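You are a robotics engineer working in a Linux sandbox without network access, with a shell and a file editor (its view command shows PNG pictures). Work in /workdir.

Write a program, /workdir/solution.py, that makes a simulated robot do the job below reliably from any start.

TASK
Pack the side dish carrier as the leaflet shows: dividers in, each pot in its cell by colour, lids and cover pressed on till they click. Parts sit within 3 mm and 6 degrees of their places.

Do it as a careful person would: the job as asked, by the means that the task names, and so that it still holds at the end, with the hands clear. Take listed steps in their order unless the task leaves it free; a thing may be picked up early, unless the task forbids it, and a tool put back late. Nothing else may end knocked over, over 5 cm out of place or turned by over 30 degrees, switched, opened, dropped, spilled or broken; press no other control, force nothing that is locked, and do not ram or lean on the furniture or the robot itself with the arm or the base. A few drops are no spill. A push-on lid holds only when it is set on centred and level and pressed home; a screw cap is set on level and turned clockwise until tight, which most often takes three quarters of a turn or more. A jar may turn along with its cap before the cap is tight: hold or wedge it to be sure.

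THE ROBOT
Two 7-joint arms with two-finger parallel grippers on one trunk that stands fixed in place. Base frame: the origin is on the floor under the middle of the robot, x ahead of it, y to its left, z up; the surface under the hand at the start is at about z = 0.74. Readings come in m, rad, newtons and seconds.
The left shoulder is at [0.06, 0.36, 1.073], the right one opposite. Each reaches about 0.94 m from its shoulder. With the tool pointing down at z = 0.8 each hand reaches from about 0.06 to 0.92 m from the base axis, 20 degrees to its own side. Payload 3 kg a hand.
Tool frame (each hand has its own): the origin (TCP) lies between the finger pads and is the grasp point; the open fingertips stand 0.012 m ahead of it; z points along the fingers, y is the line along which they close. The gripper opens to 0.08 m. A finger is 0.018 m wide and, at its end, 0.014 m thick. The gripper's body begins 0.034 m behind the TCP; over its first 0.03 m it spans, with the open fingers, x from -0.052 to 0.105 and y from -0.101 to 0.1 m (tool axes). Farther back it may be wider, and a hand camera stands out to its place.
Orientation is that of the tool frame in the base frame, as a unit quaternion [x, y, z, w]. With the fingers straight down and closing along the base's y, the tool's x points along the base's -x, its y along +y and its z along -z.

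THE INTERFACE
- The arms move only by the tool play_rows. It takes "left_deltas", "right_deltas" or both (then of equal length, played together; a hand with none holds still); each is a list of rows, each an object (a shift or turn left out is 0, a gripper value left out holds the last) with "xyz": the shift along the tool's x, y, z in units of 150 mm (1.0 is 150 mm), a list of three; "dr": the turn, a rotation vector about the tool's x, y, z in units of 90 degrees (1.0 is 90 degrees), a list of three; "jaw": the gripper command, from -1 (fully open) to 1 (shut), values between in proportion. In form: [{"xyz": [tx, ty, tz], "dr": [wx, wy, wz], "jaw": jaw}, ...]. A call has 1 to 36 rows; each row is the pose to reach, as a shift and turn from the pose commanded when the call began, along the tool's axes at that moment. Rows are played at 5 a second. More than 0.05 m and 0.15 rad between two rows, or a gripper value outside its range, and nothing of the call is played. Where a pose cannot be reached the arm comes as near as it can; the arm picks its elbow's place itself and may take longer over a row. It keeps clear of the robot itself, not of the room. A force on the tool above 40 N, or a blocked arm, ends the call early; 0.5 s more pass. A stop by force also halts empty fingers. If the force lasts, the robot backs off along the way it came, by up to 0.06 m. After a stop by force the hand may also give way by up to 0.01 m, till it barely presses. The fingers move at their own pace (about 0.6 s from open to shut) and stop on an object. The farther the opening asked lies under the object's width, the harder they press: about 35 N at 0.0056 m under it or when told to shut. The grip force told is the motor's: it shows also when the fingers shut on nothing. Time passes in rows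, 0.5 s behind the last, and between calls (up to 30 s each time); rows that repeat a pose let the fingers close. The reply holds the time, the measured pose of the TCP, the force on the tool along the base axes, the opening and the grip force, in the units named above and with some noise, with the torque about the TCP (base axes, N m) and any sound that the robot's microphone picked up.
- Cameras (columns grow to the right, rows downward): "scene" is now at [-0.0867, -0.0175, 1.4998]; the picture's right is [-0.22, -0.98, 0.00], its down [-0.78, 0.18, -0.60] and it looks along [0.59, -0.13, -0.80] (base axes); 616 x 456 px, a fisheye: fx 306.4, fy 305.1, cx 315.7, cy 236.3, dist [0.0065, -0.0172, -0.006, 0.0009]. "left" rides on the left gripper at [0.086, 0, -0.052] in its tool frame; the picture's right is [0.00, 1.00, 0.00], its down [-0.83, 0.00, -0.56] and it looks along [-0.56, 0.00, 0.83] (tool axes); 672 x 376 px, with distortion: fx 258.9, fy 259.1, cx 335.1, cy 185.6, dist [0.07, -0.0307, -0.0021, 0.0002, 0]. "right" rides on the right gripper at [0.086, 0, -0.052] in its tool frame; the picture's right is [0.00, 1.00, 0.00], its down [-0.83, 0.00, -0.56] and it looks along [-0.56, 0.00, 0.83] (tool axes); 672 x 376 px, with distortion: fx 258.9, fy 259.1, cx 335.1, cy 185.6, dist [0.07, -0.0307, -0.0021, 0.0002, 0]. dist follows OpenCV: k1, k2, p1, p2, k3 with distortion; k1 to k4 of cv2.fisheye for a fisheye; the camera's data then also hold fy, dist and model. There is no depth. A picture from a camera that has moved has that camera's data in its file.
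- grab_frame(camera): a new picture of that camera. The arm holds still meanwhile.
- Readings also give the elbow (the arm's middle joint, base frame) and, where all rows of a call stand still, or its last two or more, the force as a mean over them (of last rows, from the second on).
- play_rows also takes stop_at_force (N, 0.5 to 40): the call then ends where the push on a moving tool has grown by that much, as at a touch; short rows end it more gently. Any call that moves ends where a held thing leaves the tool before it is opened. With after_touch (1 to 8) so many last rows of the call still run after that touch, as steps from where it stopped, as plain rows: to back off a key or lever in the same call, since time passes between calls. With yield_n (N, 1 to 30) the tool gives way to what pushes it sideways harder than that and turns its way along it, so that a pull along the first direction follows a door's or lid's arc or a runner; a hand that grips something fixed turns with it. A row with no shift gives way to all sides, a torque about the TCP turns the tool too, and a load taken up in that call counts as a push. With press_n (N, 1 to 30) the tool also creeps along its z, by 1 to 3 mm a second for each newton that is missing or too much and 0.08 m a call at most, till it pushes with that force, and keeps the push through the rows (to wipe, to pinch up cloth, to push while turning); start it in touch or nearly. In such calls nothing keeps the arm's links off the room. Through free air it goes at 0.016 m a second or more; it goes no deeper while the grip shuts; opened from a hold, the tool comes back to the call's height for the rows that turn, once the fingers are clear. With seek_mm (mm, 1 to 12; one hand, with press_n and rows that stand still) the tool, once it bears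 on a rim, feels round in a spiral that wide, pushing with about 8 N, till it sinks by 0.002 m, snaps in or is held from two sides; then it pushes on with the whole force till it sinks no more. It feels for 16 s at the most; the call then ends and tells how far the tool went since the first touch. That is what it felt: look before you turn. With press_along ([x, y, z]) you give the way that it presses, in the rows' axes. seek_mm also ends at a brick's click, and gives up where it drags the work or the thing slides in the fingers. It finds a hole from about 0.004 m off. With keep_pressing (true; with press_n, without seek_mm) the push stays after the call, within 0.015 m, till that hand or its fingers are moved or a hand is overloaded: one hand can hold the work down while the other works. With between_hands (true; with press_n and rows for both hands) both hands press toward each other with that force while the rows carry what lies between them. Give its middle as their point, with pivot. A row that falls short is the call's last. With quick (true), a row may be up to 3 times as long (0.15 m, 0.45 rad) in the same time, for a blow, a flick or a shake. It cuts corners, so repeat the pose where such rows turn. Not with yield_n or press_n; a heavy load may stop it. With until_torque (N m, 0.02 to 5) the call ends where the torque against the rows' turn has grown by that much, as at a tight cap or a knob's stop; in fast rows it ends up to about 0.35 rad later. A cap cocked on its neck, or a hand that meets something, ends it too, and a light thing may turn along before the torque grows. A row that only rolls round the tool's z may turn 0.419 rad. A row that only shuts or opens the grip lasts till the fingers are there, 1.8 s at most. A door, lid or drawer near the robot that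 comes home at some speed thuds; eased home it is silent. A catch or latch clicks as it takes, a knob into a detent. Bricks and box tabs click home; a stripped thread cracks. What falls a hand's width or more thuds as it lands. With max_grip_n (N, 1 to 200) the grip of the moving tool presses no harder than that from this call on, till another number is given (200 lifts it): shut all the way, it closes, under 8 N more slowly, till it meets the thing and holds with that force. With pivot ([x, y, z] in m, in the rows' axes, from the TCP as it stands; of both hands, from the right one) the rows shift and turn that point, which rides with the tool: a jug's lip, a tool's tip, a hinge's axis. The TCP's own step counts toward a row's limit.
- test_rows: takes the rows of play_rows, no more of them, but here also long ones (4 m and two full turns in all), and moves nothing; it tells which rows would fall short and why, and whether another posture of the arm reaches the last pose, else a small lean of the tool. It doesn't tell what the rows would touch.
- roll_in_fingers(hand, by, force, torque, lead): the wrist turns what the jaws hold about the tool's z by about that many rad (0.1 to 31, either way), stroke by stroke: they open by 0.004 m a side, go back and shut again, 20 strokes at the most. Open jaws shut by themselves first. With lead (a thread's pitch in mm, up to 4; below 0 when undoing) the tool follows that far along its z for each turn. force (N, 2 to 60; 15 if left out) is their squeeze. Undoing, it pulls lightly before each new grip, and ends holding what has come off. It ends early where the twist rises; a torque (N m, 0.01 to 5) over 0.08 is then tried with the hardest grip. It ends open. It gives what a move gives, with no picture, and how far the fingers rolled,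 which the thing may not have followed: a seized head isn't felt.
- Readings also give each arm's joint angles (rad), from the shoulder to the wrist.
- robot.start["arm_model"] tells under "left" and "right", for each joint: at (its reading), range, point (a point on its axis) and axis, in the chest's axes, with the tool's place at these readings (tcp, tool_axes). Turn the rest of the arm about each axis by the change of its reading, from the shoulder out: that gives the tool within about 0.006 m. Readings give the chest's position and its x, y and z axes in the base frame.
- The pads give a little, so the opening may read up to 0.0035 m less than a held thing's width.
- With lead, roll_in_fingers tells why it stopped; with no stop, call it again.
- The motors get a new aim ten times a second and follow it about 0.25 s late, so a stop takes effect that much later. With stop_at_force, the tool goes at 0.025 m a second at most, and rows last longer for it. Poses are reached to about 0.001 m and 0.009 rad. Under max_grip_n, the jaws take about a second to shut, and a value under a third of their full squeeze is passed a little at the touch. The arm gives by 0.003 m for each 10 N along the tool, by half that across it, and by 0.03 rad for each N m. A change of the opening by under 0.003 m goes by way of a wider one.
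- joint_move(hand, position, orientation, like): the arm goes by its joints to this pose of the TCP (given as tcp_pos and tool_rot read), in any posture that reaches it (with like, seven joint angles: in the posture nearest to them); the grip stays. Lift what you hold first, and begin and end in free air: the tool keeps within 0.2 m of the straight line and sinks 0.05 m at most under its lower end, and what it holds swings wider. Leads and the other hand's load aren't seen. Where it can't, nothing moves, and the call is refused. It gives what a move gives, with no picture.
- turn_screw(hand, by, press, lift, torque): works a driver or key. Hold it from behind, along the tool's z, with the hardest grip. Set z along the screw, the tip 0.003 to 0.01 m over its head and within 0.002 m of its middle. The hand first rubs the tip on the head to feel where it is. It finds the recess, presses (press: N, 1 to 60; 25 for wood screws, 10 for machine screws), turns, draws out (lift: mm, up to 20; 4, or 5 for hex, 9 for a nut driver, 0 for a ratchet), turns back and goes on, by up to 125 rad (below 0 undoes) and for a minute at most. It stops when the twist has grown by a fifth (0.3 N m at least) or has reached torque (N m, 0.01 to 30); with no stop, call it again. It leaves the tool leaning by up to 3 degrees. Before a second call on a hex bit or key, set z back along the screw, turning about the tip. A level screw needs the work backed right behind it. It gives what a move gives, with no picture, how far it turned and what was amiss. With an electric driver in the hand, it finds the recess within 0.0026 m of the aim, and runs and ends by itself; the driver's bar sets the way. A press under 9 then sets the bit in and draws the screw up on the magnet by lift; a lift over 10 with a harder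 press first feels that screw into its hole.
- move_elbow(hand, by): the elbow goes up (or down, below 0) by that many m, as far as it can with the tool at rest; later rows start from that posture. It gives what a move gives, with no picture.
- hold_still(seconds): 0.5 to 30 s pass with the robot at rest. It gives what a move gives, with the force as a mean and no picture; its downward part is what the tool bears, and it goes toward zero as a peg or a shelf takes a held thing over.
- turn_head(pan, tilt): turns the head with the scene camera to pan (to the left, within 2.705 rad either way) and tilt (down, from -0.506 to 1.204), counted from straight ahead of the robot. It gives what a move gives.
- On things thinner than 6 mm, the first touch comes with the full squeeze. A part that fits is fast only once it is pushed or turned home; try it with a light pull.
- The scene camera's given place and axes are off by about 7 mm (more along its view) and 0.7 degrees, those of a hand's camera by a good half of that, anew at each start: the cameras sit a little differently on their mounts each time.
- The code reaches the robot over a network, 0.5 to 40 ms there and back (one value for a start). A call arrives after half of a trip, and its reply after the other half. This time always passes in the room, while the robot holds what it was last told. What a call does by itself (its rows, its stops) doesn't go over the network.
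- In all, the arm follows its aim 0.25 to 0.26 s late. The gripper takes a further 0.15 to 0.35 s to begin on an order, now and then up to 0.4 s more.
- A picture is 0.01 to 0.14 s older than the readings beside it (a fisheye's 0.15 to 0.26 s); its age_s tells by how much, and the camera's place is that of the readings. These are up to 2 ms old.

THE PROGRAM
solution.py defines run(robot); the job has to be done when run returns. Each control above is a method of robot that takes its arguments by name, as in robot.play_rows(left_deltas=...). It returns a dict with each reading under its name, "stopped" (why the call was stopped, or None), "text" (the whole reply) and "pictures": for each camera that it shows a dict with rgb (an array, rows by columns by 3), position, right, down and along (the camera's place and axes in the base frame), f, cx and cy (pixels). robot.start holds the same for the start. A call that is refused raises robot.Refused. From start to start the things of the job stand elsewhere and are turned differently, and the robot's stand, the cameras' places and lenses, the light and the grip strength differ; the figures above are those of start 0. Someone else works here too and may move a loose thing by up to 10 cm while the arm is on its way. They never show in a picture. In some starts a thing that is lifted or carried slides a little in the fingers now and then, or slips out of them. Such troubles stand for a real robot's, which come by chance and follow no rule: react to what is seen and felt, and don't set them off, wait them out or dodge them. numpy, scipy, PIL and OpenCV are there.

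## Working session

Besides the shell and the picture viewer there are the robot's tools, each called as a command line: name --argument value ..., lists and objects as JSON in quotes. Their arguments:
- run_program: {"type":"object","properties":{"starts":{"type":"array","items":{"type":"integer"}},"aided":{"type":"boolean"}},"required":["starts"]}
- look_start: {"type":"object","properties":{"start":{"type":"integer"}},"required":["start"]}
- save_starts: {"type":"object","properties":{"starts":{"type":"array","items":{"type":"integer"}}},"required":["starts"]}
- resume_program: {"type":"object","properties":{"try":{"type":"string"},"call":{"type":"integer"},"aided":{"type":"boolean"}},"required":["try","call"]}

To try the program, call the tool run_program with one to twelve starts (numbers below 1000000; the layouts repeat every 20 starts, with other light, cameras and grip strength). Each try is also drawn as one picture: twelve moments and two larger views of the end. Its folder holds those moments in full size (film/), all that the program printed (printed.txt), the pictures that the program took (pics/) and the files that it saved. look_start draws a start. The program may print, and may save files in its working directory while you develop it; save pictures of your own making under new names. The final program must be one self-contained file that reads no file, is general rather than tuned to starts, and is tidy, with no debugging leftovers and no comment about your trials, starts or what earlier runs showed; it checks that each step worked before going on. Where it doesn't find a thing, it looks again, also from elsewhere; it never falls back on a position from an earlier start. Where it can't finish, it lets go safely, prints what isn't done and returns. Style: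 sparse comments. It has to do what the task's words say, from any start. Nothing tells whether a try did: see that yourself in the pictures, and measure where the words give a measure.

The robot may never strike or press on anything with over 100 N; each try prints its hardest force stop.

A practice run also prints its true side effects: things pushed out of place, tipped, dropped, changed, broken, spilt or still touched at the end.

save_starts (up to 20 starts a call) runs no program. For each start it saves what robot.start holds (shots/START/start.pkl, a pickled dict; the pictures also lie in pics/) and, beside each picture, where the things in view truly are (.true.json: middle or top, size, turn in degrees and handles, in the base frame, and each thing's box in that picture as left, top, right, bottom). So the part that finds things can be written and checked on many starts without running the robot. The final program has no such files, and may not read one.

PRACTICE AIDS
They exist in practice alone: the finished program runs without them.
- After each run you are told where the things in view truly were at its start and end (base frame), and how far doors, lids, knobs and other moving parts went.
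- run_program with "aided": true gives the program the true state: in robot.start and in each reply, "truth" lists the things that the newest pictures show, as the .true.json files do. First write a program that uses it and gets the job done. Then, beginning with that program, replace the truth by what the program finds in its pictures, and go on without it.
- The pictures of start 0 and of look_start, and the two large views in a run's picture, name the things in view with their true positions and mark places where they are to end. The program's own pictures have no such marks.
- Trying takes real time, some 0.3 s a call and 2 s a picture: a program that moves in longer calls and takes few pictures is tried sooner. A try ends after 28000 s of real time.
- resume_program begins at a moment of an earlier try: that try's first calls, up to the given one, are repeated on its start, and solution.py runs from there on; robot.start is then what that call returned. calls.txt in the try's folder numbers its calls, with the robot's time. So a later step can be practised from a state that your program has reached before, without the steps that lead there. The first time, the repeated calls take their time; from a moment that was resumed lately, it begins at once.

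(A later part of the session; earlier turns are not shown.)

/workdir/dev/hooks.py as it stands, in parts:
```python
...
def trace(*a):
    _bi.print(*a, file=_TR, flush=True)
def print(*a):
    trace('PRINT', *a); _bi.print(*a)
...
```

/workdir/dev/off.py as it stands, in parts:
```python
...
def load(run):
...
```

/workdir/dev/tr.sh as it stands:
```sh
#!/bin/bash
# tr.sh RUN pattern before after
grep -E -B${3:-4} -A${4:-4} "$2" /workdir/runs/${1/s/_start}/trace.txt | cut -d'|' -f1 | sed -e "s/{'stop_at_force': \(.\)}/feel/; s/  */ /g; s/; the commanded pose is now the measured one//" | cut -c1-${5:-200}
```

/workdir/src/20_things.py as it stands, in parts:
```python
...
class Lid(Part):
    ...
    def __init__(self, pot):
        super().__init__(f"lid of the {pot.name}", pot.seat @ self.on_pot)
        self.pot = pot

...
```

```bash
cd /workdir; grep -rhi -m2 'out of reach\|fall short\|falls short' runs/00*/printed.txt | cut -c1-500 | head -6; python - <<'EOF'
import pickle
S=pickle.load(open('shots/0/start.pkl','rb'));print(S['arm_model']['left']['range'],S['arm_model']['right']['range'])
L=pickle.load(open('runs/011_start4/log.pkl','rb'));print([x for x in L[68][6] if 'seaweed' in x['name']])
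EOF
cat > dev/judge.py <<'EOF'
import pickle,sys,glob,numpy as np
for run in sorted(sum((glob.glob(f'/workdir/runs/{a}*') for a in sys.argv[1:]),[])):
    L=pickle.load(open(run+'/log.pkl','rb'))
    T=[e[6] for e in L if e[6] and sum('lid' in x['name'] for x in e[6])==6 and any('pan' in x['name'] for x in e[6])]
    I=[l for l in open(run+'/trace.txt') if l.startswith('INSPECT')]
    own=dict((k,(d,o)) for l in I for k,d,o in eval(l[8:]))
    s=f"{run.split('/')[-1]} own {[o for k,(d,o) in own.items() if 'lid' in k or 'pot' not in k]}"
    if T:
        pan=[x for x in T[-1] if 'pan' in x['name']][0];R=L[-1][5]['pan'][1]
        q=np.array([(np.array(x['centre'])-pan['centre'])@R for x in T[-1] if 'lid' in x['name']])*1000
        e=np.hypot((q[:,0]+34)%68-34,abs(q[:,1])-34);s+=f' true lids {e[q[:,2]>30].round(1).tolist()} z{set(q[:,2].round().astype(int).tolist())}'
    print(s)
EOF
python dev/judge.py 011; for s in 2 3 5 8; do grep -E 'check_grip (lid|cover)' runs/011_start$s/trace.txt | sed 's/check_grip//; s/ at .*//; s/lid of the//; s/  */ /g' | tr '\n' ';'; echo; done; dev/tr.sh 011s3 'PLAN cover' 0 30; grep -c "'press_n': 28" runs/011*/trace.txt
```

```text
{'stopped': None, 'text': 'right hand would fall short: row 2 (row 2: the arm would meet the other arm; short by 0.218 m and 0.0 rad; no clear posture reaches the last pose from here)', 'right hand would fall short': 'row 2 (row 2: the arm would meet the other arm; short by 0.218 m and 0.0 rad; no clear posture reaches the last pose from here)', 'truth': [{'name': 'carrier pan', 'centre': [0.461, -0.165, 0.753], 'size': [0.217, 0.149, 0.026], 'yaw': -95.0, 'tilt': 0, 'foot_top_z': [0.74, 0.766]}
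{'right_tcp_pos': [0.5006, -0.1492, 0.9], 'right_tool_rot': [-0.346, 0.933, 0.039, 0.093], 'right_wrist_force': [0.1, 0.3, -0.6], 'right_wrist_torque': [-0.02, 0.03, 0.01], 'right_gripper_width': 0.0799, 'right_grip_force': 0.1, 'right_joint angles': [0.201, 0.073, 0.246, 2.564, 0.14, 0.316, -0.394], 'right_elbow': [0.1578, -0.3181, 1.384], 'right hand out of reach, approached as far as the arm can': 'row 1'}
{'stopped': None, 'text': 'right hand would fall short: row 2 (row 2: the arm is stretched; short by 0.084 m and 0.0 rad; no clear posture reaches the last pose from here)', 'right hand would fall short': 'row 2 (row 2: the arm is stretched; short by 0.084 m and 0.0 rad; no clear posture reaches the last pose from here)', 'truth': [{'name': 'carrier pan', 'centre': [0.554, 0.046, 0.753], 'size': [0.217, 0.149, 0.026], 'yaw': -95.0, 'tilt': 0, 'foot_top_z': [0.74, 0.766]}, {'name': 'long divider'
{'right_tcp_pos': [0.5003, -0.1493, 0.9003], 'right_tool_rot': [-0.343, 0.934, 0.039, 0.091], 'right_wrist_force': [0.6, -0.6, -0.6], 'right_wrist_torque': [0.03, -0.01, -0.03], 'right_gripper_width': 0.08, 'right_grip_force': 0.1, 'right_joint angles': [0.229, 0.072, 0.218, 2.562, 0.14, 0.325, -0.389], 'right_elbow': [0.1573, -0.3184, 1.3808], 'right hand out of reach, approached as far as the arm can': 'row 1'}
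    raise Trouble(f"the {self.name} arm did not arrive ({self.reply['stopped'] or 'out of reach'})")
<run_path>.Trouble: the left arm did not arrive (out of reach)
[[-2.86234, 2.86234], [-1.72788, 1.72788], [-2.86234, 2.86234], [0.10472, 3.03687], [-2.86234, 2.86234], [-0.57596, 3.12414], [-3.64774, 2.07694]] [[-2.86234, 2.86234], [-1.72788, 1.72788], [-2.86234, 2.86234], [0.10472, 3.03687], [-2.86234, 2.86234], [-0.57596, 3.12414], [-3.64774, 2.07694]]
[{'name': 'seaweed pot', 'centre': [0.446, 0.198, 0.765], 'size': [0.052, 0.052, 0.046], 'yaw': -12.0, 'tilt': 85, 'foot_top_z': [0.73, 0.8]}]
011_start1 own [1.4, 0.7, 1.6] true lids [] z{-2}
011_start10 own [0.9, 1.3, 1.3] true lids [] z{-2}
011_start2 own [2.8, 0.9, 1.6, 0.3, 1.9, 0.7, 1.3, 1.6, 1.0, 0.9] true lids [1.3, 0.3, 1.6, 1.9, 0.7, 0.7] z{42}
011_start3 own [1.9, 1.5, 1.5, 0.5, 0.8, 1.5, 0.9, 0.5, 0.7, 0.5] true lids [1.6, 0.8, 0.8, 0.4, 1.9, 0.3] z{42}
011_start4 own [1.1, 1.6, 2.1] true lids [] z{-2}
011_start5 own [0.7, 0.9, 1.4, 1.0, 0.5, 1.6, 1.0, 1.1, 1.2, 1.2] true lids [1.4, 0.8, 1.4, 0.1, 1.2, 1.5] z{42}
011_start7 own [1.7, 1.3, 0.9] true lids [] z{-2}
011_start8 own [1.4, 0.9, 1.7, 0.5, 0.8, 0.6, 0.5, 0.2, 0.9, 0.9] true lids [0.1, 0.9, 1.2, 1.4, 1.2, 0.2] z{42}
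 red pot None 0.93->0.93 fit 0.91 [-0.1 -0. -0.2] [ 0 14 0]; green pot None 0.90->0.90 fit 0.87 [-1.9 0. 1.8] [ 0 -15 0]; yellow pot None 0.97->0.97 fit 0.98 [-0.5 0. 0.3] [0 0 0]; black pot None 0.79->0.79 fit 0.90 [-1.6 0. 1. ] [ 0 -21 0]; white pot None 0.90->0.90 fit 0.87 [-1.6 -0. 1.5] [ 0 -19 0]; blue pot None 0.92->0.92 fit 0.84 [-1.4 0. 1.7] [ 0 -18 0]; cover None 0.56->0.56 fit 0.57 [ 1.1 0. -0.1] [0 1 0];
 red pot None 0.66->0.66 fit 0.73 [-0.5 -0. 3. ] [ 0 56 0]; green pot None 0.67->0.67 fit 0.71 [-0.8 0. 3.1] [ 0 47 0]; yellow pot None 0.89->0.89 fit 0.85 [-0.4 0. 2. ] [ 0 27 0]; black pot None 0.91->0.91 fit 0.86 [ 0.9 -0. -0.6] [ 0 -14 0]; white pot None 0.81->0.81 fit 0.84 [-2.7 -0. 4.8] [ 0 58 0]; blue pot None 0.71->0.71 fit 0.80 [ 0. 0. -0.5] [ 0 -16 0]; green pot None 0.81->0.81 fit 0.81 [ 0.8 0. -0.5] [ 0 -12 0]; cover None 0.91->0.91 fit 0.90 [-2.2 -0. 0.2] [ 0 -2 0];
 red pot None 0.99->0.99 fit 1.00 [0.2 0. 0.2] [0 8 0]; green pot None 0.94->0.94 fit 0.95 [-0.2 -0. 0.4] [ 0 -1 0]; yellow pot None 0.96->0.96 fit 0.98 [-0. -0. -0.4] [0 4 0]; yellow pot None 0.80->0.80 fit 0.65 [ 0.9 -0. 1. ] [ 0 49 0]; black pot None 0.96->0.96 fit 0.95 [-0.5 0. 0.2] [0 9 0]; white pot None 0.98->0.98 fit 0.98 [ 0.3 -0. -0.3] [0 3 0]; blue pot None 0.96->0.96 fit 0.98 [ 0.1 0. -0.3] [0 8 0]; cover None 0.47->0.47 fit 0.55 [1.8 0. 0.5] [ 0 -1 0];
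 red pot None 0.89->0.89 fit 0.89 [-0.3 -0. 0.2] [ 0 -5 0]; green pot None 0.74->0.74 fit 0.70 [ 0.5 -0. -1. ] [ 0 -36 0]; yellow pot None 0.96->0.96 fit 0.90 [ 0.4 -0. -0.6] [ 0 -9 0]; black pot None 0.94->0.94 fit 0.89 [ 0.4 0. -0.5] [ 0 15 0]; black pot None 0.85->0.85 fit 0.66 [ 0. -0. 1.5] [ 0 64 0]; white pot None 0.87->0.87 fit 0.67 [ 0.3 -0. 1.2] [ 0 48 0]; blue pot None 0.95->0.95 fit 0.91 [-0.1 -0. 0.1] [ 0 11 0]; cover None 0.79->0.79 fit 0.79 [-0.7 -0. 0.2] [0 0 0];
PLAN cover right [ 0. 0. 76.] [0. 0. 0.] 0 3.14
 #311 t474.8 l n15 [0.4207 0.5203 0.9996] y0.20 e[ 0.7 0.3 -0.4] [-1 6 -4] F[-0.3, 0.0, 0.0] w0.0796 
 #312 t476.6 r n6 [ 0.4337 -0.3918 0.9751] y0.31 e[-1.5 2.1 1.2] [-2 2 1] F[0.6, 0.1, 0.2] w0.0802 
 #313 picture 89 right
track cover None 1.00->1.00 fit 1.00 [-0. -0.3 0. ] [0 0 0] at [ 0.4669 -0.3839 0.74 ] y0.308 moved 0.0 0s
 #314 t478.2 r n5 [ 0.4675 -0.3835 0.8458] y0.31 e[ 0.6 0.4 -0.2] [4 3 3] F[0.1, -0.6, -0.8] w0.0452 
 #315 t481.4 l n13 [0.4039 0.1518 0.974 ] y-1.30 e[ 0.6 -0.4 -0.9] [ 3 -1 0] F[-0.4, -0.4, -0.4] w0.0796 
 #316 t483.5 r n8 [ 0.4661 -0.3844 0.8167] y0.31 e[-0.8 -0.5 0.7] [2 2 3] F[-0.6, 0.5, -0.6] w0.0452 feel 
 #317 picture 90 right
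gone? cover False sight 0.37 share 1.00
 #318 t485.1 r n3 [ 0.466 -0.3841 0.8166] y0.31 e[-0.9 -0.2 0.6] [2 0 3] F[-0.8, 0.4, 0.8] w0.0139 {'max_grip_n': 60} 
 #319 t486.4 r n4 [ 0.4658 -0.3832 0.8306] y0.31 e[-0.9 0.7 -0.5] [4 3 3] F[-1.5, 0.1, -2.5] w0.0139 
 #320 t490.8 r n19 [ 0.4503 -0.0214 0.9003] y1.70 e[-1.6 2.1 -0.3] [-4 -2 5] F[-0.9, 0.7, -3.4] w0.0139 
 #321 picture 91 right
 #322 picture 92 left
check_grip cover None 0.91->0.91 fit 0.90 [-2.2 -0. 0.2] [ 0 -2 0] at [ 0.4503 -0.0208 0.8237] y1.702 moved 0.0 0s
gone? pan False sight 0.36 share 0.85
 #323 t492.1 r n3 [ 0.4504 -0.0227 0.892 ] y1.70 e[-1.5 0.8 -0.6] [-4 -2 2] F[0.0, -0.8, -3.1] w0.0139 
 #324 t496.1 r n17 [ 0.4514 -0.0234 0.8328] y1.70 e[-0.5 0.1 5.2] [-3 0 2] F[1.8, -0.3, -5.4] w0.0139 feel TOUCH {'heard': 'snap'} 
 #325 t497.6 r n5 [ 0.4514 -0.0233 0.8328] y1.70 e[-0. 0.1 0. ] [-1 -1 2] F[-4.7, -4.5, 10.1] w0.0139 {'press_n': 15} 
 #326 t499.5 r n2 [ 0.4514 -0.0233 0.8328] y1.70 e[-0. 0. 0.] [-1 -1 2] F[-0.5, 0.2, -0.2] w0.0398 
 #327 t500.8 r n4 [ 0.451 -0.0237 0.8565] y1.70 e[-0.4 -0.4 -6.3] [-1 -1 2] F[-0.4, 0.2, -0.5] w0.0398 
 #328 t502.4 r n5 [ 0.4507 -0.0135 0.9594] y1.70 e[-0. 0.8 -0.1] [-3 1 4] F[0.1, 1.8, -0.4] w0.0799 
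 #329 picture 93 right
 #330 picture 94 left
track cover None 0.95->0.97 fit 0.97 [ 0.6 -0.1 -0. ] [0 0 0] at [ 0.452 -0.0226 0.7559] y1.700 moved 0.7 0s
INSPECT [('cover', True, 0.5)]
 #331 t506.4 r n16 [ 0.42 -0.5216 1.0001] y-0.20 e[ 0. -1.6 0.1] [-4 0 0] F[0.2, 0.4, -0.1] w0.0799 
 #332 t509.5 l n13 [0.4198 0.5186 0.9997] y0.20 e[-0.2 -1.4 -0.3] [-1 6 0] F[-0.3, 0.4, 0.2] w0.0796 
runs/011_start1/trace.txt:0
runs/011_start10/trace.txt:0
runs/011_start2/trace.txt:0
runs/011_start3/trace.txt:0
runs/011_start4/trace.txt:0
runs/011_start5/trace.txt:0
runs/011_start7/trace.txt:0
runs/011_start8/trace.txt:0
```

```bash
cd /workdir; cat > dev/dz.py <<'EOF'
"""height of the seating touch relative to the height of the grip, per lift (mm)"""
import re,sys,glob
for run in sorted(sum((glob.glob(f'/workdir/runs/{a}*') for a in sys.argv[1:]),[])):
    o=[];z=None
    for l in open(run+'/trace.txt'):
        if l.startswith('PLAN'): nm=l.split();k='L' if 'lid' in nm else 'P' if 'pot' in nm else 'C' if 'cover' in nm else 'D'
        m=re.match(r'  #\d+ t\S+ . n\d+ \[([^\]]*)\]',l)
        if m:
            h=float(m[1].split()[2])
            if 'max_grip' in l: z=h
            elif z and 'left the tool' in l: o.append(k+'!');z=None
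            elif z and 'TOUCH' in l: o.append(f"{k}{(h-z)*1000-dict(L=43.5,P=4,D=-1,C=16)[k]:.0f}".replace('-0','0'));z=None
    print(run.split('/')[-1],*o)
EOF
python dev/dz.py 010 011
```

```text
010_start14 D0 D0 D1 P0 P0 P0 P0 P0 P0 L0
010_start2
010_start6 D13 D20 D2 P0 P0 P0 P0 P0 P0 L6
010_start9 D0 D0 D19 P0 P0 P0 P0 P0 P0 P-4 L0
011_start1 D0 D0 D0 P0 P0 P! P0 P0 P-3 P-4 P-4 P-4
011_start10 D24 D-1 D0 P0 P0 P0 P0 P-4 P-4 P-4 P-4
011_start2 D0 D0 D19 P0 P0 P0 P0 P0 P0 L6 L3 L0 L4 L0 L-1 C0
011_start3 D0 D20 D1 D0 P0 P0 P0 P0 P0 P0 L4 L-1 L0 L0 L0 L0 L-44 C0
011_start4 D2 D20 D29 P0 P0 P0 P0 P1 P!
011_start5 D0 D19 D0 P0 P0 P0 P0 P0 P0 L4 L0 L0 L-44 L0 L4 L0 C0
011_start7 D0 D0 D0 P0 P0 P0 P1 P!
011_start8 D0 D-1 D8 P0 P0 P1 P0 P0 P0 L0 L-1 L0 L3 L-43 L4 L4 C0
```

```bash
cd /workdir; for r in 010s6 010s9 011s10 011s2 011s3 011s4 011s5 011s8; do echo $r; dev/tr.sh $r "yield_n" 1 0 130 | grep -v '^--' | sed "s/{'press_n.*//; s/ t[0-9.]* / /; s/ w0.*//"; done; grep -E 'check_grip .* divider' runs/011*/trace.txt | sed 's/.*011_start//; s/.trace.txt:check_grip//; s/ at .*//; s/divider None//; s/  */ /g' | paste - - -; dev/tr.sh 011s3 'INSPECT.*divider.*False' 2 0
```

```text
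010s6
 #37 l n12 [ 0.5503 -0.0301 0.7891] y-1.56 e[ 0. -0.5 17.9] [ 6 -3 -2] F[-0.6, 0.5, -0.2]
 #38 l n10 [ 0.5509 -0.0301 0.7787] y-1.56 e[ 0.6 -0. -10.4] [-13 1 1] F[0.5, 0.0, 2.6]
 #56 l n12 [0.5331 0.0044 0.7966] y0.02 e[ 0.1 0.7 25. ] [-4 0 4] F[1.3, 0.2, -0.1]
 #57 l n10 [0.5322 0.0038 0.7783] y0.01 e[ -0.9 -0.6 -18.3] [-4 4 2] F[-0.9, 1.6, 7.4]
010s9
 #74 r n12 [ 0.588 -0.204 0.7954] y0.01 e[ 0.3 0.3 24.1] [0 0 3] F[0.0, 0.0, -0.1]
 #75 r n10 [ 0.5878 -0.2041 0.7762] y0.01 e[ -0.2 -0.1 -19.2] [-2 8 3] F[-3.4, -1.0, 9.9]
011s10
 #42 r n12 [ 0.6112 -0.1322 0.8002] y1.65 e[ 0.2 0.1 24.3] [ 0 2 -2] F[1.1, -0.7, 0.0]
 #43 r n10 [ 0.6115 -0.1319 0.7811] y1.65 e[ 0.3 0.3 -19.1] [ 6 -1 -2] F[-0.5, -1.2, 8.5]
011s2
 #79 l n12 [0.5322 0.0127 0.7946] y-0.08 e[-0.6 -0.5 23.7] [ 0 -4 4] F[1.3, -0.5, 0.7]
 #80 l n10 [0.5324 0.0128 0.7757] y-0.08 e[ 0.2 0.1 -18.9] [ 0 -4 2] F[-0.2, 0.4, 7.9]
011s3
 #60 l n12 [ 0.4522 -0.0236 0.8001] y-1.45 e[ 0.3 -0.6 25.8] [ 2 -1 -3] F[-0.5, -0.1, 1.1]
 #61 l n10 [ 0.452 -0.0235 0.7806] y-1.45 e[ -0.2 0.1 -19.5] [ 4 -4 -3] F[-2.9, 2.0, 10.9]
011s4
 #41 l n12 [0.4556 0.0301 0.7774] y-1.57 e[0.7 0.1 7.1] [-3 -6 3] F[-0.3, -0.1, 0.0]
 #42 l n10 [0.4556 0.0301 0.7773] y-1.57 e[ 0. 0. -0.1] [-3 -5 3] F[-0.7, -1.0, 8.2]
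 #61 l n12 [0.4377 0.0643 0.7966] y0.00 e[ 0.8 0.3 24.9] [2 4 2] F[0.8, -0.2, 0.5]
 #62 l n10 [0.4379 0.0638 0.7765] y-0.00 e[ 0.2 -0.5 -20.1] [ 0 4 -1] F[-2.9, -0.3, 7.6]
 #81 l n12 [ 0.4376 -0.0032 0.8043] y0.00 e[ 0.7 0.6 34.1] [-2 2 -3] F[0.2, -0.7, 0.1]
 #82 l n10 [ 0.4382 -0.0039 0.8034] y0.00 e[ 0.6 -0.7 -0.9] [-4 -6 0] F[-0.7, 0.8, 8.5]
 #88 l n12 [ 0.4374 -0.0047 0.8042] y0.00 e[ 0.5 -0.9 34. ] [ 8 2 -1] F[-0.1, 0.3, -0.4]
 #89 l n10 [ 0.4377 -0.0055 0.8031] y0.01 e[ 0.3 -0.8 -1.1] [-2 -6 4] F[0.4, 0.5, 8.0]
011s5
 #60 l n12 [ 0.5724 -0.0365 0.7935] y0.00 e[-1.2 -0.3 24. ] [ 2 -2 3] F[0.0, 0.9, 0.6]
 #61 l n10 [ 0.5726 -0.0363 0.7745] y0.00 e[ 0.2 0.2 -19. ] [ 0 -2 1] F[-0.3, 2.2, 9.6]
011s8
 #79 l n12 [ 0.4877 -0.0532 0.785 ] y0.00 e[-0. 0.2 13.4] [0 0 2] F[0.2, -0.8, 0.1]
 #80 l n10 [ 0.4886 -0.0533 0.7765] y0.00 e[ 0.9 -0.1 -8.5] [-2 0 2] F[-1.5, -0.2, 8.8]
1 long 1.00->1.00 fit 0.96 [-0.3 0. 1. ] [ 0 -4 0]	1 left short 0.78->0.78 fit 0.88 [-1.3 -0. 0.8] [ 0 -8 0]	1 right short 0.89->0.89 fit 0.82 [-1.2 0. -0.1] [ 0 -3 0]
10 long 0.44->0.79 fit 0.79 [ 0.7 -0. -4.6] [ 0 -10 0]	10 left short 0.90->0.90 fit 0.98 [-0.7 -0. 1.5] [ 0 -8 0]	10 right short 0.97->0.97 fit 0.98 [ 0.2 -0. 0.6] [ 0 -1 0]
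2 long 0.74->0.74 fit 0.58 [ 1.1 -0. 0.6] [ 0 -11 0]	2 left short 0.87->0.87 fit 0.87 [ 0. -0. 0.9] [0 4 0]	2 right short 0.84->0.84 fit 0.86 [ 0.4 -0. 0.3] [0 3 0]
3 long 0.73->0.73 fit 0.92 [ 2.5 -0. -1. ] [ 0 -28 0]	3 long 0.81->0.81 fit 0.79 [0.9 0. 0.2] [ 0 -4 0]	3 left short 0.88->0.88 fit 0.82 [0.5 0. 1.2] [ 0 17 0]
3 right short 0.72->0.72 fit 0.65 [ 1.6 -0. 0.6] [ 0 -9 0]	4 long 0.74->0.74 fit 0.76 [ 1. 0. -0.3] [ 0 17 0]	4 left short 0.71->0.71 fit 0.77 [-0. 0. 1.3] [0 4 0]
4 right short 0.18->0.18 fit 0.33 [-4.1 0. 2.9] [ 0 -18 0]	4 right short 0.23->0.23 fit 0.24 [-4. 0. 4.1] [ 0 -21 0]	4 right short 0.29->0.70 fit 0.37 [-3.5 -0. 1.8] [ 0 -46 0]
5 long 0.86->0.86 fit 0.90 [-0. -0. 0.] [ 0 -9 0]	5 left short 0.93->0.93 fit 0.95 [0.5 0. 0. ] [ 0 -3 0]	5 right short 0.81->0.81 fit 0.80 [0.4 0. 0.2] [0 3 0]
7 long 0.88->0.88 fit 0.91 [ 0.4 -0. 0.3] [ 0 -9 0]	7 left short 0.97->0.97 fit 0.94 [-0.3 -0. 0.1] [ 0 -9 0]	7 right short 0.95->0.95 fit 0.96 [-0.4 0. 0.5] [0 4 0]
8 long 1.00->1.00 fit 1.00 [-0.2 -0. 0.4] [ 0 -7 0]	8 left short 0.83->0.83 fit 0.90 [ 0.6 -0. 0.8] [ 0 -2 0]	8 right short 0.85->0.85 fit 0.83 [-0.5 0. -0.7] [ 0 -4 0]
track pan None 0.88->0.90 fit 0.90 [0.1 0.2 0. ] [0 0 2] at [ 0.4519 -0.0227 0.74 ] y1.697 moved 0.5 err[0.9 0.3] 0s
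track long divider None 0.87->0.81 fit 0.85 [ 1.3 -7.8 0. ] [0 0 0] at [ 0.452 -0.0258 0.7454] y-1.449 moved 3.2 err[ 1. -1.8] 0s
INSPECT [('long divider', False, 3.5)]
```

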